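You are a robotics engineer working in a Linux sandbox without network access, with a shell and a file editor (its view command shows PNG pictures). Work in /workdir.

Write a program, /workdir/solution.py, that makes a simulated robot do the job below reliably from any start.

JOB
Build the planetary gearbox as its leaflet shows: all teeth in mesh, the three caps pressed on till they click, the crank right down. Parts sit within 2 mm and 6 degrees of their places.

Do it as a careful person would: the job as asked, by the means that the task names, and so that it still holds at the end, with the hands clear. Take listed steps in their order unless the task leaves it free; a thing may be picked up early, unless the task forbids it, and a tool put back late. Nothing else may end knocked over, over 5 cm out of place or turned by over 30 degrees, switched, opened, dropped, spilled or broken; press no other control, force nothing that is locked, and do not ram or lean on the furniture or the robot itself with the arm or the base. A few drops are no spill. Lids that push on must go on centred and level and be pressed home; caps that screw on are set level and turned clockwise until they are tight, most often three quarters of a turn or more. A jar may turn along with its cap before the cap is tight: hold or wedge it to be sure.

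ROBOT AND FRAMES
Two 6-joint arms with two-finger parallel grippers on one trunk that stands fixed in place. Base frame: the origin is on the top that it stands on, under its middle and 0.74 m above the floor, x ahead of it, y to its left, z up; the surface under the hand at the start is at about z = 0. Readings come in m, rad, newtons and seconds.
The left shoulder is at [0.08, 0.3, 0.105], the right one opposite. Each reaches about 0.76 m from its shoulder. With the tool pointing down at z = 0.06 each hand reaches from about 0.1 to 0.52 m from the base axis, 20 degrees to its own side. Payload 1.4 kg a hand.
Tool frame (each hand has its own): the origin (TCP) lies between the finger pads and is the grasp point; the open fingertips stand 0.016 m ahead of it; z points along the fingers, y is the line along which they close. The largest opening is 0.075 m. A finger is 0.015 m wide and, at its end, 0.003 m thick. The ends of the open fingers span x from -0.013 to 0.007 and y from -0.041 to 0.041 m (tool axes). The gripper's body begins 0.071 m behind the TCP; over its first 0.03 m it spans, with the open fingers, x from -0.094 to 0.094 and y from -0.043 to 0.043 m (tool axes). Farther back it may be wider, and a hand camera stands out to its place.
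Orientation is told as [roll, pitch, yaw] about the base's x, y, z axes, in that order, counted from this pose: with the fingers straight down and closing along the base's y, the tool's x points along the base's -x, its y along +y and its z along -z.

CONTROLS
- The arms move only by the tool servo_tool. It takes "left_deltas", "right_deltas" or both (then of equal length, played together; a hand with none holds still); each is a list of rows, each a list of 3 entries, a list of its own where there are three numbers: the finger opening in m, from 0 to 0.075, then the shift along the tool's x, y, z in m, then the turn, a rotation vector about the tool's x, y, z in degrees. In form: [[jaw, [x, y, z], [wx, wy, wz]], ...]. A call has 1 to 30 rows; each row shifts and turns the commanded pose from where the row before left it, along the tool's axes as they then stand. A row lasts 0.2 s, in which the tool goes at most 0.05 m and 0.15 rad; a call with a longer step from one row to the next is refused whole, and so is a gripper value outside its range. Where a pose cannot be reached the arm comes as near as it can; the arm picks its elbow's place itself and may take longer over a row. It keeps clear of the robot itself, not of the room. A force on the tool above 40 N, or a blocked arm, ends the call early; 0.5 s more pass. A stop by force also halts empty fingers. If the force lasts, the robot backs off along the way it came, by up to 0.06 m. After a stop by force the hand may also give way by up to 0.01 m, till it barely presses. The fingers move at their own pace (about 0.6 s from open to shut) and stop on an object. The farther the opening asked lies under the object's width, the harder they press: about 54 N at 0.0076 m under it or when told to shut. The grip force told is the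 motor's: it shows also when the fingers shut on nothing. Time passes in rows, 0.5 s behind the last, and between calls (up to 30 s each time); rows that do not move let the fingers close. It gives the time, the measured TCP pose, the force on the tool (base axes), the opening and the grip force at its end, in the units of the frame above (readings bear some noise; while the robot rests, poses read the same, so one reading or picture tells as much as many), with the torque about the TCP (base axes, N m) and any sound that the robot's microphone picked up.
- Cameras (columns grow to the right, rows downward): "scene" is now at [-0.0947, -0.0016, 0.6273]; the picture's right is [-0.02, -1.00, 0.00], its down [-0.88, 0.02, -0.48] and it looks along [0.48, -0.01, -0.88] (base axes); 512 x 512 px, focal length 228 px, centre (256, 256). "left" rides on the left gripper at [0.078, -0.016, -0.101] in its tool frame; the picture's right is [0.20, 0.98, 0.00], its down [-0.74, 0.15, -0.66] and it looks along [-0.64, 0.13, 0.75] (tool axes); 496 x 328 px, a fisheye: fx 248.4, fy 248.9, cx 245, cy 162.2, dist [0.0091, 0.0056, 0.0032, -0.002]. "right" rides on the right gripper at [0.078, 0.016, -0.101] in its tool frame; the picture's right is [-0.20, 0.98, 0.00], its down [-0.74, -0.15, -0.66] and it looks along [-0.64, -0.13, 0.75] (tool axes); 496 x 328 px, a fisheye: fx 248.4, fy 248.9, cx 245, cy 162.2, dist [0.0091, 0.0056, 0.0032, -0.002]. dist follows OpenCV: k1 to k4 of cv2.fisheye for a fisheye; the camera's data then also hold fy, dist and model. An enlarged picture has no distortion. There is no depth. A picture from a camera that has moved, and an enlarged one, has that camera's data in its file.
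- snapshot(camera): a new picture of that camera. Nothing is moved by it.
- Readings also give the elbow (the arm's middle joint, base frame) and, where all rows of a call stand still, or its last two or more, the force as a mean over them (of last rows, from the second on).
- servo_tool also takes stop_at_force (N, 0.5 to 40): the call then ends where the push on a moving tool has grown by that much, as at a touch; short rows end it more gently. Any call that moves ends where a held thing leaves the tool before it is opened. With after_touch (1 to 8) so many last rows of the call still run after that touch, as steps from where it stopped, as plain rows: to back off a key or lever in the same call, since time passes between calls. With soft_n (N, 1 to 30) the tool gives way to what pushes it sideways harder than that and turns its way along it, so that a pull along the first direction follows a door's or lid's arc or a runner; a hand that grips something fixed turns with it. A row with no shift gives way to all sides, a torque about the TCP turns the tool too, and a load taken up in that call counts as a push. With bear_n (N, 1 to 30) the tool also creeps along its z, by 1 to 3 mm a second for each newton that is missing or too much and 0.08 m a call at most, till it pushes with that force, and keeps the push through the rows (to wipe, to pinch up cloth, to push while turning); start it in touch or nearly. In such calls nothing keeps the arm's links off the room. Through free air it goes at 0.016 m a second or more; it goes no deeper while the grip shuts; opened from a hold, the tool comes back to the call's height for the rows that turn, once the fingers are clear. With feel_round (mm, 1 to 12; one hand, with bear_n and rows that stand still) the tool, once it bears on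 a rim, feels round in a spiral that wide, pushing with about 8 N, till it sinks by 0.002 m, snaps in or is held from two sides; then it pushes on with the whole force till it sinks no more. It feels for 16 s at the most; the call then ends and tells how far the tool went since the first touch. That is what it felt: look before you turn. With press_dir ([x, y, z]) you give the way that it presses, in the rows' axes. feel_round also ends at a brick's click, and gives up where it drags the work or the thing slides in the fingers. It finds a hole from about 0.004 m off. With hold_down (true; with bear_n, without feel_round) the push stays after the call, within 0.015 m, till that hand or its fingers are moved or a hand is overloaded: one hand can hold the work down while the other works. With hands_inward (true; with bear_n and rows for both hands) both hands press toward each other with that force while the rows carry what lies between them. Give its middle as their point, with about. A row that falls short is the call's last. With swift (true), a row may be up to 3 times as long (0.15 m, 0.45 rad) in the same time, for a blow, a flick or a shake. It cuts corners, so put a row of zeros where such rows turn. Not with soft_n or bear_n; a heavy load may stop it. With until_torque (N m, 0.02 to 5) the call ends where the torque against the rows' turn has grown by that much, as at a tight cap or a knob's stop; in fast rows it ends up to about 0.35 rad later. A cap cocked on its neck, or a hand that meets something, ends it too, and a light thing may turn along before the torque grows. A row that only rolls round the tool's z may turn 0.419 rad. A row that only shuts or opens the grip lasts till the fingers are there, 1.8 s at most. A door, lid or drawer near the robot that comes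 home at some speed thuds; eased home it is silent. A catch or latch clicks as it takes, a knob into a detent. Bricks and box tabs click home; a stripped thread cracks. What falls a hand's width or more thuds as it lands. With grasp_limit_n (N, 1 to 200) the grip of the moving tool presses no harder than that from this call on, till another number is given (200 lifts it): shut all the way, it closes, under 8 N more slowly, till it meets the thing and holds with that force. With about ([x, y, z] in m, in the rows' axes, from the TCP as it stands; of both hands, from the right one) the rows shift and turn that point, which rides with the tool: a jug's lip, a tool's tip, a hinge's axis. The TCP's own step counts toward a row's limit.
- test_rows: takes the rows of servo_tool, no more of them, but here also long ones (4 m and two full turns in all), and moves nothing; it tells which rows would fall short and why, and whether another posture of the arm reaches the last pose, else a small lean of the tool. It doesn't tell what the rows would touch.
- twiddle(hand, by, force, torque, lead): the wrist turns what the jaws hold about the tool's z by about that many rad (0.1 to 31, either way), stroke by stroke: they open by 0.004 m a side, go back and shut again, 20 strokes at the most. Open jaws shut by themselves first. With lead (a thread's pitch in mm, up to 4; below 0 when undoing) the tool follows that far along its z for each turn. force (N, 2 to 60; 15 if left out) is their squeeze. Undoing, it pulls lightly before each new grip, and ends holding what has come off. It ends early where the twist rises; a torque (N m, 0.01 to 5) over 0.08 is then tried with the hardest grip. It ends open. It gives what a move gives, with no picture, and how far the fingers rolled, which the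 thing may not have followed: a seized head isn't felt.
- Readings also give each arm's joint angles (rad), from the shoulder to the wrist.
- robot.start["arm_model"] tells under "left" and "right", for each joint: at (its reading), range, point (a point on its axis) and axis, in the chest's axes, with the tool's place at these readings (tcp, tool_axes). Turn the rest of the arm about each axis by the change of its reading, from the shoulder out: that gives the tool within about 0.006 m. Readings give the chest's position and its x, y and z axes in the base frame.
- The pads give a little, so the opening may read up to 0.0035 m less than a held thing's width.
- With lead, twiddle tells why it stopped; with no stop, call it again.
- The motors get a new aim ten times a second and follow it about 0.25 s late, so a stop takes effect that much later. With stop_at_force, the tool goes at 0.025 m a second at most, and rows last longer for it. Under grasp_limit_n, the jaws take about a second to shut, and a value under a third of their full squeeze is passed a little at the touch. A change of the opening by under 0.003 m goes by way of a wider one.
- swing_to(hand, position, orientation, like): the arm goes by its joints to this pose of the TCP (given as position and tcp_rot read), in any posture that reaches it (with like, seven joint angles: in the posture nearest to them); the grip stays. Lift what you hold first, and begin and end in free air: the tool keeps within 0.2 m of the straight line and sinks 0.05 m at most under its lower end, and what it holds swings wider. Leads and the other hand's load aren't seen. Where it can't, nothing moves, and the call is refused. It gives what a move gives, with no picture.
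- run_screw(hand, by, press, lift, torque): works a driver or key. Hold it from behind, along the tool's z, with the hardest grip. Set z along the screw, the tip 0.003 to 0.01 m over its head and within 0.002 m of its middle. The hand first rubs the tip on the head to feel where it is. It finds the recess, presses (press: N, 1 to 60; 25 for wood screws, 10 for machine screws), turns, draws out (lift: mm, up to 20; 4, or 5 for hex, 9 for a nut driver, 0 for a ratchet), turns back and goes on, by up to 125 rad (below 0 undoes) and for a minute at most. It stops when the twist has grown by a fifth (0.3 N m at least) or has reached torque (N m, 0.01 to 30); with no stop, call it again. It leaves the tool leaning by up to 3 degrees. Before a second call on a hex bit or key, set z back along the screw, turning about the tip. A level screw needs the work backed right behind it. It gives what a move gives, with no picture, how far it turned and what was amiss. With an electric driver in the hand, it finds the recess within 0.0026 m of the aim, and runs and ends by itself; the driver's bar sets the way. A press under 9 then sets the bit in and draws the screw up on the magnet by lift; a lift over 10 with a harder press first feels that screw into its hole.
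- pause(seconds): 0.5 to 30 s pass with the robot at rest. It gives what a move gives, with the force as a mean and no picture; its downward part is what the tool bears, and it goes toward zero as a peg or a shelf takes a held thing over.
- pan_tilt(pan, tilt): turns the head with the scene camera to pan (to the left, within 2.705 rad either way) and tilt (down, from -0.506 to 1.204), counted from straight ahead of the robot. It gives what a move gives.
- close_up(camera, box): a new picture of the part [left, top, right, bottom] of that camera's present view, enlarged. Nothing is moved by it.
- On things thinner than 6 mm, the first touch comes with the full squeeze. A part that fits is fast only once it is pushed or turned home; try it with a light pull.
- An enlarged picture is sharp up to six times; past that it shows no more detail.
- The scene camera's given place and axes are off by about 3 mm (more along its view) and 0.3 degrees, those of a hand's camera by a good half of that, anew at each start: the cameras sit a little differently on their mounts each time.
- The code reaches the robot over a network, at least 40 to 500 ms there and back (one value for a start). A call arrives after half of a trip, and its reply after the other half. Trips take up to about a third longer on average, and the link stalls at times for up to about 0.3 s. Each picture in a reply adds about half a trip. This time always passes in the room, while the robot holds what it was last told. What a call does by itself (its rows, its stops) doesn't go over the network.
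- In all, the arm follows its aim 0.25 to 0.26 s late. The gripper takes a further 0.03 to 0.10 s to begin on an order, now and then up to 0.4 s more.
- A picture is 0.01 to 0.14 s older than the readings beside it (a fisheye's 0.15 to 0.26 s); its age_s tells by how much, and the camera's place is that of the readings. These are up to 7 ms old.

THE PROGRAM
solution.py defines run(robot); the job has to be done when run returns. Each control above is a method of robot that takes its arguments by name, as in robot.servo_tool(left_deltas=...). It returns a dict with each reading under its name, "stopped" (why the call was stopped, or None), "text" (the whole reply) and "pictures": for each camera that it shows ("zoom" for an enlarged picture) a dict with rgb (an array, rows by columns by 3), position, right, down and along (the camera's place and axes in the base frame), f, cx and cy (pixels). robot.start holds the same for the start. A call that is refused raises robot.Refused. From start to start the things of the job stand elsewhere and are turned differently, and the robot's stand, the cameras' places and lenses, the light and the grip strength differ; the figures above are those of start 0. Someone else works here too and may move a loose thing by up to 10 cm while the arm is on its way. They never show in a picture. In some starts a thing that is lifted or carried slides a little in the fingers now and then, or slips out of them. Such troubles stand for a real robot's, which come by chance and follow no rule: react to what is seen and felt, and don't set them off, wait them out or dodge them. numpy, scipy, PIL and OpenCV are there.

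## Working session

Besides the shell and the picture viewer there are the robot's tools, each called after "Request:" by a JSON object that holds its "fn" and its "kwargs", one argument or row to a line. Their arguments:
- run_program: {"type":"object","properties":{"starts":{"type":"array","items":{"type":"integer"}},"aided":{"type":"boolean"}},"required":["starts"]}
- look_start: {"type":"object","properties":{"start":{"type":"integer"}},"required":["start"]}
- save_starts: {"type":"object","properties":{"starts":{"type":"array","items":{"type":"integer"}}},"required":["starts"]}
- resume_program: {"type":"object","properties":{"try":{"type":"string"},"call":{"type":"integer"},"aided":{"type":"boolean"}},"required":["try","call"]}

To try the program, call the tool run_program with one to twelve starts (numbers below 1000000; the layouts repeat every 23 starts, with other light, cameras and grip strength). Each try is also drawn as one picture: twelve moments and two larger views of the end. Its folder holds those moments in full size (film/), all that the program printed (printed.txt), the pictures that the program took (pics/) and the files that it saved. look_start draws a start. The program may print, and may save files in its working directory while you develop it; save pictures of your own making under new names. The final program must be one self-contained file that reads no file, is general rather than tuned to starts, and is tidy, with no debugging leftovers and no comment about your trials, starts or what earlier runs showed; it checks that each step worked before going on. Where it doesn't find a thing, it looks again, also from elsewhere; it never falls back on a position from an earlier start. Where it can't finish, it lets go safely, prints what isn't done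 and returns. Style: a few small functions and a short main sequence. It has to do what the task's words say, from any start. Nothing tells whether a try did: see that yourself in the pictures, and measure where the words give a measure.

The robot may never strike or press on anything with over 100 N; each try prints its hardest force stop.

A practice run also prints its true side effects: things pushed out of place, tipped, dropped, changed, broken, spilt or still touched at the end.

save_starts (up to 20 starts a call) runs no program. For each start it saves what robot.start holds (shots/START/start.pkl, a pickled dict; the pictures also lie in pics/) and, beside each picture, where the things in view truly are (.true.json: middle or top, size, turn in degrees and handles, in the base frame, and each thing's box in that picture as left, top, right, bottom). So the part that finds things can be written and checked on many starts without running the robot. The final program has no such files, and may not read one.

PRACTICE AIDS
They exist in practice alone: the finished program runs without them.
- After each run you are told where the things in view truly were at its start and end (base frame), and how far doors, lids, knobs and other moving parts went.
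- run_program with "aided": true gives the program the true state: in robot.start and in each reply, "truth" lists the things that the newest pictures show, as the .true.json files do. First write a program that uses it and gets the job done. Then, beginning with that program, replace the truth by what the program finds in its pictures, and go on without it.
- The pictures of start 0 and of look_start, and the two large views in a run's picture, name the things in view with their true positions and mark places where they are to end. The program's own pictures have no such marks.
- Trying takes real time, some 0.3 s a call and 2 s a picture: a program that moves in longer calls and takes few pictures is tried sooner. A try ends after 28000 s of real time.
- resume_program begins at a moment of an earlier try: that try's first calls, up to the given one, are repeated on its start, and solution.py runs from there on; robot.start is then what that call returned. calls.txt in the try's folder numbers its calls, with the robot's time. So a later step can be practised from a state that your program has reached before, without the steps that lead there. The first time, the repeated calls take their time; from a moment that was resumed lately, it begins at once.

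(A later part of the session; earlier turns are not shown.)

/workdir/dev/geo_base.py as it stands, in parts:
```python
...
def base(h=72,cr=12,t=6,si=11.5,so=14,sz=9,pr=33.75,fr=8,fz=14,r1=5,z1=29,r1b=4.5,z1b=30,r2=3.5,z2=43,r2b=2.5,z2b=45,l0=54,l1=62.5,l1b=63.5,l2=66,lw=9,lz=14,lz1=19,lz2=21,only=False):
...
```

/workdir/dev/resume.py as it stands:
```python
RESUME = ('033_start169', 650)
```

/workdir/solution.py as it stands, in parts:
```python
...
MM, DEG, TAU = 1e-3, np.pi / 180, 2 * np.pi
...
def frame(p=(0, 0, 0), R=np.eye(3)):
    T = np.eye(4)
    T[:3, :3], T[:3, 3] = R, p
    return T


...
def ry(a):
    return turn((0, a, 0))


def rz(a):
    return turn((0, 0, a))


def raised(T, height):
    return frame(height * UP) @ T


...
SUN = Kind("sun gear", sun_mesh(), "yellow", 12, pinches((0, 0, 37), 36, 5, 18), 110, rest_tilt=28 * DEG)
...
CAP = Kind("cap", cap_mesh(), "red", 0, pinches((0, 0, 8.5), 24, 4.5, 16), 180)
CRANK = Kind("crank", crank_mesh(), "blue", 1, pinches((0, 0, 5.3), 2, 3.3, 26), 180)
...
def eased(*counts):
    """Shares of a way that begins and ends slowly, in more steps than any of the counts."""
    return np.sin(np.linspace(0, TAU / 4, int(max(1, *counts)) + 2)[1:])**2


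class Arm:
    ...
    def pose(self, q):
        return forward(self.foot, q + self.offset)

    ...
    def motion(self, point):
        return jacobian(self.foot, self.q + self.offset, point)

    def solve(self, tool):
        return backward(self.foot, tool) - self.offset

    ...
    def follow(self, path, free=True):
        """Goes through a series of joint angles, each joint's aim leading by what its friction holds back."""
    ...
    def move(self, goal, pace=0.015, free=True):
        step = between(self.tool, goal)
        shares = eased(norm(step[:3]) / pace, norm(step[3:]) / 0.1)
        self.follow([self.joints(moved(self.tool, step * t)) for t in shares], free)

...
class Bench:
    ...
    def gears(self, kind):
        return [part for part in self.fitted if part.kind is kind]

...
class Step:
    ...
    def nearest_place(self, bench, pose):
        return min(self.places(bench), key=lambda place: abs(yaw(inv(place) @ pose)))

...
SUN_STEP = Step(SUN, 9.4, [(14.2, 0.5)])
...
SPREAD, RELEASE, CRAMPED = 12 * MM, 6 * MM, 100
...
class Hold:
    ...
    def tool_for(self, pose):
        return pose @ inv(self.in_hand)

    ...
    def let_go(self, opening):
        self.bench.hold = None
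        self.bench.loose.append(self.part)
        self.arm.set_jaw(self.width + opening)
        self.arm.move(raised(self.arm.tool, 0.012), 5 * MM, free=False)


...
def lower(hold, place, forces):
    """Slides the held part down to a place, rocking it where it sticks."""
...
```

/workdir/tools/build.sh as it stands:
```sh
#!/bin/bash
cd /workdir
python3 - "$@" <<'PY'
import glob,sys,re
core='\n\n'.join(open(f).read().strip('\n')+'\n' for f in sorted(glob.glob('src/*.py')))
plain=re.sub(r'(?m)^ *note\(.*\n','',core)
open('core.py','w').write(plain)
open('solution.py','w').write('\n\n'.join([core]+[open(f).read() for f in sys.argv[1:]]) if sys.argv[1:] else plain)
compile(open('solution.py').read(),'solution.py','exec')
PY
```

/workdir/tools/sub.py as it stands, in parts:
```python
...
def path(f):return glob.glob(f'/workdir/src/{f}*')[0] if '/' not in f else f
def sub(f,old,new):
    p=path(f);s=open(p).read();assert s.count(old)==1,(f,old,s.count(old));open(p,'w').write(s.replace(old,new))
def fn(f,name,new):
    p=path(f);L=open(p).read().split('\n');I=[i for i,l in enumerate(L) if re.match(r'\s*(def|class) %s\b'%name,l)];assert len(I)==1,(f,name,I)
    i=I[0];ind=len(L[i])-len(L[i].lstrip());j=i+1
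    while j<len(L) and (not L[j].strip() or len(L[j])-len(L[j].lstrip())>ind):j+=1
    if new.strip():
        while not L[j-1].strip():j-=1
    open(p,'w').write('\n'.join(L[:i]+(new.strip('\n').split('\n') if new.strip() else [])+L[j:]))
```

```bash
cd /workdir && cat src/55_arm.py src/80_take.py
```

```text
# ---------------------------------------------------------------- moving an arm

OPEN, TRAVEL_HEIGHT, UNMOVED = 0.075, 0.105, 0.04
SLIDING_LAG = np.array([4, 10, 8, 4.5, 6, 6]) * 1e-3
STICKING_LAG = np.array([7, 14, 13, 8, 9, 9]) * 1e-3
STIFFNESS = np.array([80, 80, 80, 10, 10, 10])
# What the robot keeps apart: boxes (middle, half sizes) round the right hand's fingertips, fingers, camera, slide and
# wrist, and balls (middle, radius) round its shoulders, their plates and the mast.
HAND_BOXES = MM * np.array([(-6, 0, -9, 10, 4, 11), (-41, 0, -60, 44, 20, 9), (88, 20, -104, 5, 0, 14),
                            (-48, 0, -76, 43, 38, 8), (-77, 0, -159, 21, 34, 37)])
BODY_BALLS = MM * np.vstack([*[(60, y, z, r) for y in (300, -300) for z, r in ((104, 70), (175, 42))],
                             *[(60, y + d, 39, 49) for y in (300, -300) for d in np.linspace(-70, 70, 7)],
                             (-4, 0, 30, 60), np.linspace((1, 0, 72, 37), (-25, 0, 145, 28), 6),
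                             np.linspace((-25, 0, 145, 28), (-160, 0, 425, 85), 8)])


def clearance(tool, width, opening, points):
    """How far the fingers, moving between two openings, and the gripper's body stay from the points."""
    x, y, z = apply(inv(tool), points).T / MM
    front, back, inner, outer = (np.interp(z, FINGER[:, 0], FINGER[:, k]) for k in (1, 2, 3, 4))
    fingers = [x - front, 0.74 * (back - x), width / 2 / MM + inner - abs(y), abs(y) - opening / 2 / MM - outer,
               6 * (z - 15.7)]
    body = [abs(x) - 94, abs(y) - 55, z + 71]
    return np.max(fingers, 0).min(initial=99) * MM, np.max(body, 0).min(initial=99) * MM


def eased(*counts):
    """Shares of a way that begins and ends slowly, in more steps than any of the counts."""
    return np.sin(np.linspace(0, TAU / 4, int(max(1, *counts)) + 2)[1:])**2


class Arm:
    """One arm with its hand camera. It learns the offsets of its foot, of its joints' readings and of their aims."""

    def __init__(self, robot, side):
        self.robot, self.side, self.sign = robot, side, 1 if side == "left" else -1
        self.foot = self.plate = np.array([0.06, 0.3 * self.sign, 0])
        self.offset, self.bias = np.zeros(6), np.zeros(6)
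        self.height, self.clicked, self.cornered = TRAVEL_HEIGHT, False, False
        self.note(robot.start)
        self.aim, self.swaying, self.jaw, self.lens = self.q, False, OPEN, robot.start["pictures"][side]
        self.mount, self.cast = inv(self.tool) @ camera_pose(self.lens), colour_cast(self.lens["rgb"], SHADED_WOOD)
        J = self.motion(self.tool[:3, 3]) @ np.eye(6, 9) / np.repeat([7 * MM, 0.05], 3)[:, None]
        self.first_doubt = self.doubt = inv(J.T @ J + np.diag(np.repeat([0.04, 14 * MM], [6, 3])**-2))

    @property
    def tool(self):
        return self.pose(self.q)

    def pose(self, q):
        return forward(self.foot, q + self.offset)

    def note(self, reply):
        angles = np.delete(reply[self.side + "_joint angles"], 2) - (0, 0, 0, 0, TAU / 4, 0)
        self.q = angles * (-self.sign, 1, 1, 1, self.sign, self.sign)
        self.gap, self.reply = reply[self.side + "_finger_gap"], reply
        self.clicked |= any(sound in str(reply.get("heard")) for sound in ("snap", "click"))

    def motion(self, point):
        return jacobian(self.foot, self.q + self.offset, point)

    def solve(self, tool):
        return backward(self.foot, tool) - self.offset

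    def joints(self, tool, pivot=None):
        """Joint readings for a tool pose, with the fingers leaning outward about a pivot if the reach asks for it."""
        axis, about = unit(np.cross(tool[:3, 3] - self.foot, UP)), frame(tool[:3, 3] if pivot is None else pivot)
        for lean in np.arange(0, 45) * DEG:
            q = self.solve(about @ turn(lean * axis) @ inv(about) @ tool)
            if q[2] > LOWEST[2] and q[3] < HIGHEST[3]:
                break
        return q.clip(LOWEST, HIGHEST)

    def lookout(self, tool, height, backing=True):
        """A pose at some height, straight over another or back along its fingers, and clear of the robot's body."""
        way = tool[:3, 2] if backing and norm(tool[:3, 3] - self.foot) > 0.28 else UP
        above = frame(way * max(0, height - tool[2, 3]) / way[2]) @ tool
        best = self.joints(above, tool[:3, 3])
        for aside in np.arange(0.015, 0.13, 0.015):
            if self.room(best, self.jaw) < 0.012:
                others = [self.joints(frame(shift) @ above, tool[:3, 3]) for shift in around((aside, 0, 0), 8)]
                best = max(best, *others, key=lambda q: self.room(q, self.jaw))
        return self.pose(best)

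    def rows(self, path):
        poses = [forward(self.foot, q) for q in path]
        steps = [twist(inv(A) @ B) for A, B in zip(poses, poses[1:])]
        return [[float(self.jaw), s[:3].tolist(), (s[3:] / DEG).tolist()] for s in steps]

    def room(self, q, opening):
        """How far hand and forearm stay from the robot's own body at some joint readings."""
        tool, middles, radii = forward(self.plate, q), BODY_BALLS[:, :3], BODY_BALLS[:, 3]
        gaps = abs(apply(inv(tool), middles)[:, None] * (1, -self.sign, 1) - HAND_BOXES[:, :3]) - HAND_BOXES[:, 3:]
        gaps[:, :2, 1] -= opening / 2
        forearm = self.plate + apply(rz(q[0]), (min(0.3, norm(tool[:3, 3] - self.plate)), 0, 0.28))
        return (np.minimum(norm(gaps.clip(0), axis=2).min(1), norm(middles - forearm, axis=1) - 0.03) - radii).min()

    def play(self, aims):
        """Sends the joints through a series of aims."""
        rows = []
        for a, b in zip([self.aim, *aims], aims):
            quarters = self.rows(np.linspace(a, b, 5))
            longest = max(max(norm(shift) / 0.045, norm(spin) / 8) for _, shift, spin in quarters)
            rows += self.rows(np.linspace(a, b, int(4 * longest) + 2))
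        self.aim, self.swaying = aims[-1], True
        for k in range(0, len(rows), 30):
            self.note(self.robot.servo_tool(**{self.side + "_deltas": rows[k:k + 30]}))
            self.cornered = "out of reach" in self.reply["text"]
            if self.reply["stopped"] or self.cornered:
                self.aim, self.bias = self.q, np.zeros(6)
                raise Trouble(f"the {self.side} arm stopped: {self.reply['stopped'] or 'out of reach'}")

    def follow(self, path, free=True):
        """Goes through a series of joint angles, each joint's aim leading by what its friction holds back."""
        start, path = self.q, np.array(path)
        way = ((path - np.vstack([[start] * 3, path])[:-3]) / 2e-3).clip(-1, 1)
        lag = (way[-1] * (self.aim - self.bias - start)).clip(SLIDING_LAG, STICKING_LAG)
        self.play([*(path + self.bias + way * lag), path[-1] + self.bias + way[-1] * lag])
        if free:
            unexplained = self.aim - self.q - way[-1] * SLIDING_LAG - self.bias
            self.bias = self.bias + 0.2 * unexplained * (abs(self.q - start) > 8e-3)

    def move(self, goal, pace=0.015, free=True):
        step = between(self.tool, goal)
        shares = eased(norm(step[:3]) / pace, norm(step[3:]) / 0.1)
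        self.follow([self.joints(moved(self.tool, step * t)) for t in shares], free)

    def settle(self, goal, tolerance):
        """Moves to a pose and corrects until the readings are within the tolerance."""
        for _ in range(5):
            self.move(goal)
            if norm(between(self.tool, goal)[:3]) < tolerance:
                break

    def trim_wrist(self, change, tolerance):
        """Turns the wrist's joints by small angles, each with a run-up and again till it lands within its tolerance."""
        target, way = self.q + np.r_[0, 0, 0, change], np.r_[0, 0, 0, np.sign(change)]
        lead = way * SLIDING_LAG
        for _ in range(4):
            off = abs(target - self.q) > np.r_[1, 1, 1, tolerance]
            if not (off * way).any():
                break
            back = -way * (STICKING_LAG + 8e-3)
            self.play([target + self.bias + off * d for d in (back, back, 0, lead, lead)])
            lead = lead + 0.5 * off * (target - self.q)

    def dip(self, point, depth):
        """Lowers a point of the tool by the shoulder alone, so that friction keeps the other joints where they are."""
        change = -depth / self.motion(point)[2, 1] * np.eye(6)[1]
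        self.follow([self.q + t * change for t in eased(depth / (2 * MM))], free=False)

    def bear(self, point, force, wiggle=0.0):
        """Presses straight down at a point of the tool, rocking the wrist if asked, and eases off again."""
        rest, give = self.q + self.bias, -force * self.motion(point)[2] / STIFFNESS
        rocking = np.array([(0, 0, 0, np.sin(a), np.cos(a), 2 * np.sin(0.7 * a)) for a in range(18 if wiggle else 2)])
        self.play([rest + t * give for t in eased(force / 4)] + list(rest + give + wiggle * rocking))
        note("bear", np.zeros(6), self)
        self.play([self.q + self.bias + (1 - t) * (self.aim - self.bias - self.q) for t in eased(force / 8)])

    def get_clear(self):
        """Leaves a place too near the robot's body by a single stride, since short steps from there are not made."""
        strides = [frame(shift) @ self.tool for shift in around((0.02, 0, 0.025), 8)]
        self.aim, self.cornered = max(map(self.joints, strides), key=lambda q: self.room(q, self.jaw)), False
        self.note(self.robot.servo_tool(**{self.side + "_deltas": self.rows([self.q, self.aim])}))
        if self.reply["stopped"] or "out of reach" in self.reply["text"]:
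            self.aim = self.q

    def rise(self):
        if self.cornered:
            self.get_clear()
        if self.tool[2, 3] < self.height - 0.01:
            self.move(self.lookout(self.tool, self.height, backing=False))

    def polar(self, tool):
        """Bearing, distance and height of a pose from the foot, with the hand's lean and spin."""
        x, y, z = tool[:3, 3] - self.foot
        hand = rz(-np.arctan2(y, x)) @ tool @ FINGERS_DOWN
        return np.r_[np.arctan2(y, x), np.hypot(x, y), z, twist(hand @ rz(-yaw(hand)))[3:], yaw(hand)]

    def route(self, stations):
        """Joint angles along a way through some polar poses."""
        paces = (0.1, 0.03, 0.03, 0.1, 0.1, 0.1, 0.1)
        way = [a + t * (b - a) for a, b in zip(stations, stations[1:]) for t in eased(*abs(b - a) / paces)]
        poses = [rz(w[0]) @ frame((w[1], 0, w[2])) @ turn(w[3:6]) @ rz(w[6]) for w in way]
        return [self.joints(frame(self.foot) @ T @ FINGERS_DOWN) for T in poses]

    def detours(self, first, last):
        """Stations between two polar poses at which the arm is drawn in, if need be farther from the mast."""
        for inward in (np.pi, 1.2, 0.9, 0.6):
            a, b = (np.r_[-self.sign * min(inward, -self.sign * w[0]), w[1:]] for w in (first, last))
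            for reach in (0.2, 0.25, 0.3, 0.16):
                yield [a, *[np.r_[w[0], reach - 0.2 * min(0, w[4]), w[2:]] for w in (a, b)], b]

    def sweep(self, goal, obstacles):
        """Swings round the foot to a pose, by the first of several ways that is clear; drawn in if it is far."""
        first, last, options = self.polar(self.tool), self.polar(goal), []
        for stations in [[]] * int(abs(last[0] - first[0]) < 0.7) + list(self.detours(first, last)):
            path = self.route([first, *stations, last])
            room = np.array([(self.room(q, self.jaw), *clearance(self.pose(q), 0, self.jaw, obstacles)) for q in path])
            options.append((np.square((room[[0, -1]].min(0, initial=0.02) - room).clip(0)).sum(), path))
            if options[-1][0] == 0:
                break
        self.follow(min(options, key=lambda option: option[0])[1])

    def set_jaw(self, opening):
        self.jaw = np.clip(opening, 0, OPEN)
        self.play([self.q + self.bias] * 3)

    def picture(self, points, margin):
        """An enlarged picture of the points from the hand camera."""
        seen = apply(inv(self.tool @ self.mount), points)
        angle = np.arctan2(norm(seen[:, :2], axis=1), seen[:, 2])[:, None]
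        uv = self.lens["f"] * angle * unit(seen[:, :2]) + (self.lens["cx"], self.lens["cy"])
        limit = np.array(self.lens["rgb"].shape[1::-1])
        low, high = uv.min(0).clip(0, limit), uv.max(0).clip(0, limit)
        half = np.clip(max(high - low) / 2 + self.lens["f"] * margin / norm(seen.mean(0)), 38, 125)
        middle = ((low + high) / 2).clip(half, limit - half)
        if self.swaying:
            self.note(self.robot.pause(seconds=0.5))
            self.swaying = False
        box = np.r_[middle - half, middle + half].tolist()
        return self.robot.close_up(camera=self.side, box=box)["pictures"]["zoom"]

    def look(self, points, margin):
        return View(self.picture(points, margin), self.tool @ self.mount, self.cast)

    def fingers(self):
        return finger_mesh(self.gap), self.tool

    def find_own_fingers(self):
        """Corrects the camera's place on the hand by where it sees the fingers."""
        mesh, tool = self.fingers()
        view = self.look(apply(tool, mesh.vertices[mesh.vertices[:, 2] > -0.02]), 12 * MM)
        found = fit(mesh, slide(mesh, tool, view, (), 8 * MM), [view], (), (14, 8, 5, 3, 2), np.repeat([3e-3, 3e-4], 3))
        if found.score > 0.4:
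            self.mount = inv(found.pose) @ view.pose
        return found.score > 0.4

    def learn_from(self, part):
        """Learns the arm's offsets from an anchored part just seen, and gives its pose as corrected by them."""
        in_hand = inv(self.tool) @ part.pose
        miss = np.r_[part.anchor - part.pose[:3, 3], np.cross(part.pose[:3, 2], UP)[:2]]
        aside, height = 8 * MM if norm(miss[:2]) < UNMOVED else 1, 8 * MM if part.anchor[2] > 5 * MM else MM
        noise = np.diag(np.repeat([aside, height, 0.35 * MM / part.kind.radius], [2, 1, 2])**2)
        H, self.doubt = np.c_[self.motion(part.pose[:3, 3]), np.eye(6, 3)][:5], self.doubt + 0.03 * self.first_doubt
        trust = inv(H @ self.doubt @ H.T + noise)
        if miss @ trust @ miss < 50:
            gain = self.doubt @ H.T @ trust
            self.offset, self.foot = self.offset + gain[:6] @ miss, self.foot + gain[6:] @ miss
            self.doubt = 0.97 * (self.doubt - gain @ H @ self.doubt)
        return self.tool @ in_hand

# ---------------------------------------------------------------- taking a part

STEADY = 12 * DEG


def spot(bench, arm, part):
    """Finds a loose part under the hand."""
    for margin in (0.025, 0.12):
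        plan = Plan(arm.look(part.points, margin))
        fits = find(part.kind, plan, bench.screens(arm, part), part.points[:, 2].min())
        found = [new for new in (Part(part.kind, f.pose) for f in fits) if bench.is_new(new, plan.view, part)]
        if found:
            new = min(found, key=lambda new: norm(new.middle - part.middle))
            part.anchor = part.anchor if norm(new.middle - part.middle) < UNMOVED else None
            part.pose = new.pose
            if part.anchor is not None:
                part.pose = arm.learn_from(part)
            return
    raise Trouble(f"the {part.kind.name} is gone")


def go_to(bench, part, step):
    """Brings the best arm above a part and gives the move, planned on what its hand camera sees."""
    arm = None
    bench.sought.append(part.middle)
    for inertia in (1, 1, 4, 12, 30):
        move = best_move(bench, part, step, inertia)
        tool = part.pose @ move.grasp.pose
        way = between(move.arm.tool, move.arm.lookout(tool, TRAVEL_HEIGHT))
        if move.arm is arm and norm(way[:2]) < 0.04 and abs(way[5]) < 0.6:
            return move
        arm, move.arm.jaw, move.arm.height = move.arm, OPEN, TRAVEL_HEIGHT
        bench.tried.append((arm, tool))
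        bench.approach(arm, tool)
        spot(bench, arm, part)
        bench.tried.pop()
    bench.tried.append((arm, tool))
    raise Trouble(f"no hand gets above the {part.kind.name}")


def take(bench, arm, part, grasp):
    """Steers the open fingers round a part and grips it."""
    arm.jaw, planned, target = grasp.width + SPREAD, part.pose, part.pose @ grasp.pose
    bench.tried.append((arm, target))
    above = part.points[:, 2].max() - target[2, 3] + 0.022
    for height, tolerance in ((above, 2.5 * MM), (0, max(0.9 * MM, 0.05 * part.kind.radius))):
        for _ in range(4):
            arm.settle(raised(target, height), 0.7 * tolerance)
            if arm.tool[2, 3] > target[2, 3] + height + 8 * MM:
                raise Trouble(f"the hand does not get down to the {part.kind.name}")
            part.pose = bench.track(arm, part, arm.look(part.points, 8 * MM), 8 * MM)
            if tilt(inv(planned) @ part.pose) > STEADY:
                raise Trouble(f"the {part.kind.name} has tipped")
            target = part.pose @ rz(yaw(inv(part.pose) @ planned)) @ grasp.pose
            note("reach", twist(inv(target) @ arm.tool), arm)
            if norm(between(arm.tool, raised(target, height))[:3]) < min(1.3 * tolerance, height + 1.3 * MM):
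                break
    bench.loose.remove(part)
    bench.hold, part.anchor, arm.clicked = Hold(bench, arm, part, grasp, inv(target) @ part.pose), None, False
    arm.set_jaw(grasp.width - 8 * MM)
    bench.hold.check()


class Hold:
    """A part in a hand, with the number of tries left to fit it from this grip.
    It is carried so high that it stays clear of the assembly even if it swings down between the fingertips."""

    def __init__(self, bench, arm, part, grasp, in_hand):
        self.bench, self.arm, self.part, self.width, self.in_hand = bench, arm, part, grasp.width, in_hand
        self.tries = 2 if grasp.cost < CRAMPED else 0
        overhang = norm(apply(inv(FINGERTIPS) @ in_hand, part.kind.points)[:, ::2], axis=1).max()
        arm.height = max(TRAVEL_HEIGHT, 0.082 + overhang)

    def lift(self):
        self.arm.move(raised(self.arm.tool, 0.014), 4 * MM, free=False)
        self.arm.rise()
        self.check()

    def is_lost(self):
        return self.arm.gap < self.width - 5.5 * MM

    def check(self):
        self.part.pose = self.arm.tool @ self.in_hand
        if self.is_lost():
            raise Trouble(f"the {self.part.kind.name} is not in the hand")

    @property
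    def point(self):
        return (self.arm.tool @ self.in_hand)[:3, 3]

    def ways(self):
        return [Move(0, self.arm, Grasp(inv(self.in_hand), self.width, 0))]

    def tool_for(self, pose):
        return pose @ inv(self.in_hand)

    def miss(self, place):
        """Shift and turn of the part from a place on the base."""
        return twist(inv(self.bench.base.pose @ place) @ self.part.pose)

    def see_part(self, swing=TAU):
        """Measures the part in the hand, where it may have swung by some angle at most."""
        arm, part, before = self.arm, self.part, self.in_hand
        self.check()
        seen = self.bench.track(arm, part, arm.look(part.points, 10 * MM), 6 * MM)
        spin = yaw(inv(part.pose) @ seen)
        part.pose = seen @ rz(wrap(spin, part.kind.pitch) - spin)
        self.in_hand = inv(arm.tool) @ part.pose
        if tilt(inv(before) @ self.in_hand) > swing:
            raise Trouble(f"the {part.kind.name} has swung in the fingers")

    def see_both(self, within=6 * MM):
        """Measures the part in the hand and the base under it."""
        self.see_part(STEADY)
        self.bench.see_base(self.arm, within, [self.part])
        self.check()

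    def let_go(self, opening):
        self.bench.hold = None
        self.bench.loose.append(self.part)
        self.arm.set_jaw(self.width + opening)
        self.arm.move(raised(self.arm.tool, 0.012), 5 * MM, free=False)
```

```bash
cd /workdir && cat tools/sub.py && python3 - <<'E'
import sys
sys.path.insert(0,'tools')
from sub import *
fn('85','seat','''def rest_crank(hold, place, force):
    """Leans the crank onto the cap under it, as its knob would, presses it down and draws its hub back to the axis."""
    arm = hold.arm
    arm.move(hold.tool_for(hold.bench.base.pose @ place @ frame((-2 * MM, 0, 0)) @ ry(4.5 * DEG)), MM, free=False)
    arm.bear(hold.point, force)
    arm.nudge(hold.point, -3.5 * MM * hold.part.pose[:2, 0])


def seat(hold, step):
    """Lowers a part that has entered, presses it ever harder till it clicks if it needs that, and lets go.
    The crank takes the sun along and is turned over a cap."""
    bench, arm = hold.bench, hold.arm
    if step.kind is CRANK:
        bench.gears(SUN)[0].pose = bench.base.pose @ SUN_STEP.seat @ rz(TAU / 4)
    place = inv(bench.base.pose) @ step.nearest_place(bench, hold.part.pose)
    try:
        lower(hold, raised(place, step.let_go), (0,) if step.kind is CAP else (0, 5, 8))
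        for force in step.presses:
            if step.kind is CRANK:
                rest_crank(hold, place, force)
            elif not arm.clicked:
                arm.bear(hold.point, force)
    finally:
        hold.let_go(RELEASE)
    hold.part.pose = raised(hold.part.pose, -step.let_go)
''')
sub('55','''    def bear(self, point, force, wiggle=0.0):''','''    def nudge(self, point, shift):
        """Shifts a point of the tool sideways by the wrist alone."""
        change = np.r_[0, 0, 0, solve(self.motion(point)[:2, 3:5], shift), 0]
        self.follow([self.q + t * change for t in eased(3)], free=False)

    def bear(self, point, force, wiggle=0.0):''')
E
echo "RESUME = None" > dev/resume.py; cat dev/run1.py dev/log.py; tools/build.sh dev/log.py dev/resume.py dev/run1.py; grep -n "def rest_crank" -A28 solution.py
```

```text
"""edit helper: sub(file, old, new); fn(file, name, newtext) replaces a def/class by name"""
import re,glob
def path(f):return glob.glob(f'/workdir/src/{f}*')[0] if '/' not in f else f
def sub(f,old,new):
    p=path(f);s=open(p).read();assert s.count(old)==1,(f,old,s.count(old));open(p,'w').write(s.replace(old,new))
def fn(f,name,new):
    p=path(f);L=open(p).read().split('\n');I=[i for i,l in enumerate(L) if re.match(r'\s*(def|class) %s\b'%name,l)];assert len(I)==1,(f,name,I)
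    i=I[0];ind=len(L[i])-len(L[i].lstrip());j=i+1
    while j<len(L) and (not L[j].strip() or len(L[j])-len(L[j].lstrip())>ind):j+=1
    if new.strip():
        while not L[j-1].strip():j-=1
    open(p,'w').write('\n'.join(L[:i]+(new.strip('\n').split('\n') if new.strip() else [])+L[j:]))
_run = run
_Bench = Bench
def Bench(robot):
    if not RESUME: return _Bench(robot)
    DEV['calls'] = RESUME[1]
    b = load('/workdir/runs/%s/ckpt_%d.pkl' % RESUME[:2], robot)
    for k, v in dict(setbacks=0, sought=[], leaflets=np.zeros(TABLE_SIZE, bool)).items(): b.__dict__.setdefault(k, v)
    for a in b.arms:
        a.__dict__.setdefault('height', TRAVEL_HEIGHT)
    b.tried = []
    Arm.find_own_fingers = lambda self: True
    return b
_accomplish = accomplish
def accomplish(bench, steps):
    k = len(STEPS) - len(steps)
    if k < len(bench.fitted): return True
    if RESUME and len(RESUME) > 2 and k > RESUME[2]: return False
    return _accomplish(bench, steps)
ATTEMPTS = 6
def run(robot):
    try: _run(Counting(robot))
    except Exception: say(traceback.format_exc()[-900:])
    say('END call', DEV['calls'], 'cpu%.0f' % time.process_time())
import pickle, time, traceback, sys, types
np.set_printoptions(precision=1, suppress=True, linewidth=200, floatmode='fixed')
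DEV = dict(n=0, calls=0, step='', log=open('looks.pkl', 'wb'), txt=open('dev.txt', 'w'), moves=open('moves.pkl', 'wb'))
ALL = {k.name: k for k in (BASE, BEARING, RING, PLANET, SUN, CARRIER, CAP, CRANK)}
def say(*a):
    print(*a, file=DEV['txt'], flush=True)
def fmt(v): return ' '.join('%.1f' % x for x in v)
def note(tag, miss, arm):
    r = arm.reply
    say('  ', tag, '#%d' % DEV['n'], '[%s | %s]' % (fmt(miss[:3] * 1e3), fmt(miss[3:] / DEG)), 'F', fmt(r[arm.side + '_wrist_force']), 'g%.1f' % (arm.gap * 1e3), 's %.2f %.2f' % (DEV.get('spart', 0), DEV.get('sbase', 0)))
def pack(views): return [(cv2.imencode('.png', v.rgb.astype(np.uint8))[1], v.f, v.centre, v.pose, v.cast) for v in views]
_track = Bench.track
def track(self, arm, part, view, within, also=(), **k):
    if len(view.rgb) > 600: return _track(self, arm, part, view, within, also)
    views = [view]
    DEV['n'] += 1; guess = part.pose; pose = None; DEV['score'] = 0
    try:
        pose = _track(self, arm, part, view, within, also, **k)
        return pose
    finally:
        DEV['sbase' if part.kind is BASE else 'spart'] = DEV['score']
        pickle.dump(dict(n=DEV['n'], step=DEV['step'], kind=part.kind.name, guess=guess, pose=pose, score=DEV['score'], gap=arm.gap, tool=arm.tool, q=arm.q, side=arm.side,
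            views=pack(views), call=DEV['calls'], within=within,
            others=[(o.kind.name, o.pose) for o in [*also, *self.assembly()] if o is not part]), DEV['log']); DEV['log'].flush()
Bench.track = track
_follow = Bench.follow_base
def follow_base(self, arm, view, within, also=()):
    if len(view.rgb) > 600: return _follow(self, arm, view, within, also)
    DEV['n'] += 1; guess = self.base.pose; pose = None; DEV['bscore'] = 0
    others = [(o.kind.name, o.pose) for o in [*also, *self.fitted]]
    try:
        _follow(self, arm, view, within, also); pose = self.base.pose
    finally:
        DEV['sbase'] = DEV['bscore']
        if within > 0.01: say('   base #%d' % DEV['n'], fmt(between(guess, self.base.pose) * np.repeat([1e3, 1 / DEG], 3)), 's%.2f' % DEV['bscore'])
        pickle.dump(dict(n=DEV['n'], step=DEV['step'], kind='base', guess=guess, pose=pose, score=DEV['bscore'], gap=arm.gap, tool=arm.tool, q=arm.q, side=arm.side,
            views=pack([view]), call=DEV['calls'], within=within, others=others), DEV['log']); DEV['log'].flush()
Bench.follow_base = follow_base
_find = find
def find(kind, plan, others=(), floor=0.0):
    r = _find(kind, plan, others, floor)
    if len(plan.view.rgb) < 600:
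        DEV['n'] += 1
        say('   find #%d' % DEV['n'], kind.name, ['%s t%.0f s%.2f' % (fmt(f.pose[:3, 3] * 1e3), tilt(f.pose) / DEG, f.score) for f in r])
        pickle.dump(dict(n=DEV['n'], step=DEV['step'], kind='find ' + kind.name, views=pack([plan.view]), floor=floor, found=[f.pose for f in r], call=DEV['calls']), DEV['log'])
    return r
_read = Bench.read
def read(self, plan, *a):
    _read(self, plan, *a)
    say('  survey call', DEV['calls'], ['%s %.0f %.0f t%.0f' % (p.kind.name[:4], *p.middle[:2] * 1e3, tilt(p.pose) / DEG) for p in [self.base] + self.loose])
Bench.read = read
_fit = fit
def fit(*a, **k):
    r = _fit(*a, **k); DEV['score'] = max(DEV.get('score', 0), r.score)
    if a[0] is BASE.mesh: DEV['bscore'] = max(DEV.get('bscore', 0), r.score)
    return r
_note = Arm.note
def armnote(self, reply):
    _note(self, reply)
    pickle.dump((DEV['calls'], DEV['step'], self.side, getattr(self, 'aim', self.q), self.q, self.bias, {k: v for k, v in reply.items() if k not in ('pictures', 'truth', 'arm_model')}), DEV['moves']); DEV['moves'].flush()
    extra = {k: v for k, v in reply.items() if not k.startswith(('left', 'right', 'chest', 'head', 'text', 'time', 'truth', 'pictures', 'arm_model')) and v}
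    if extra: say('   call %d t%.0f' % (DEV['calls'], reply['time']), extra)
Arm.note = armnote
_take = take
def take(bench, arm, part, grasp):
    say('  take', arm.side, fmt(part.pose[:3, 3] * 1e3), 'tilt %.0f lean %.0f' % (tilt(part.pose) / DEG, 180 - tilt(grasp.pose) / DEG), 'off', fmt(arm.offset / DEG), 'foot', fmt((arm.foot - arm.plate) * 1e3))
    return _take(bench, arm, part, grasp)
class Counting:
    def __init__(self, robot): self._r = robot
    def __getattr__(self, name):
        a = getattr(self._r, name)
        if name in ('start', 'Refused'): return a
        def call(**k):
            DEV['calls'] += 1
            return a(**k)
        return call
CLASSES = {c.__name__: c for c in (Bench, Arm, Part, Hold)}
class Saver(pickle.Pickler):
    def persistent_id(self, o):
        if isinstance(o, Kind): return 'k' + o.name
        if isinstance(o, Counting): return 'r'
        if isinstance(o, type) and o.__name__ in CLASSES: return 'c' + o.__name__
def load(path, robot):
    u = pickle.Unpickler(open(path, 'rb'))
    u.persistent_load = lambda s: robot if s == 'r' else (ALL if s[0] == 'k' else CLASSES)[s[1:]]
    return u.load()
_attempt = attempt
def attempt(bench, step, *a):
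    DEV['step'] = STEPS.index(step)
    say(DEV['step'], step.kind.name, 'call', DEV['calls'], 't%.0f cpu%.0f' % (max(x.reply['time'] for x in bench.arms), time.process_time()))
    with open('ckpt_%d.pkl' % DEV['calls'], 'wb') as f: Saver(f).dump(bench)
    try:
        return _attempt(bench, step, *a)
    except Trouble as e:
        say('TROUBLE', e, '#%d call %d' % (DEV['n'], DEV['calls']), '<'.join(f.name for f in traceback.extract_tb(e.__traceback__)[:1:-1]))
        raise
_survey = Bench.survey
def survey(self, wanted):
    try: return _survey(self, wanted)
    except Trouble as e:
        say('TROUBLE', e, '#0 call %d' % DEV['calls'], '<'.join(f.name for f in traceback.extract_tb(e.__traceback__)[:0:-1]))
        raise
Bench.survey = survey
1436:def rest_crank(hold, place, force):
1437-    """Leans the crank onto the cap under it, as its knob would, presses it down and draws its hub back to the axis."""
1438-    arm = hold.arm
1439-    arm.move(hold.tool_for(hold.bench.base.pose @ place @ frame((-2 * MM, 0, 0)) @ ry(4.5 * DEG)), MM, free=False)
1440-    arm.bear(hold.point, force)
1441-    arm.nudge(hold.point, -3.5 * MM * hold.part.pose[:2, 0])
1442-
1443-
1444-def seat(hold, step):
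1445-    """Lowers a part that has entered, presses it ever harder till it clicks if it needs that, and lets go.
1446-    The crank takes the sun along and is turned over a cap."""
1447-    bench, arm = hold.bench, hold.arm
1448-    if step.kind is CRANK:
1449-        bench.gears(SUN)[0].pose = bench.base.pose @ SUN_STEP.seat @ rz(TAU / 4)
1450-    place = inv(bench.base.pose) @ step.nearest_place(bench, hold.part.pose)
1451-    try:
1452-        lower(hold, raised(place, step.let_go), (0,) if step.kind is CAP else (0, 5, 8))
1453-        for force in step.presses:
1454-            if step.kind is CRANK:
1455-                rest_crank(hold, place, force)
1456-            elif not arm.clicked:
1457-                arm.bear(hold.point, force)
1458-    finally:
1459-        hold.let_go(RELEASE)
1460-    hold.part.pose = raised(hold.part.pose, -step.let_go)
1461-
1462-
1463-def inspect(bench, arm, part, step):
1464-    """Whether a part that was let go sits in its place; if so, it counts as fitted from now on."""
```

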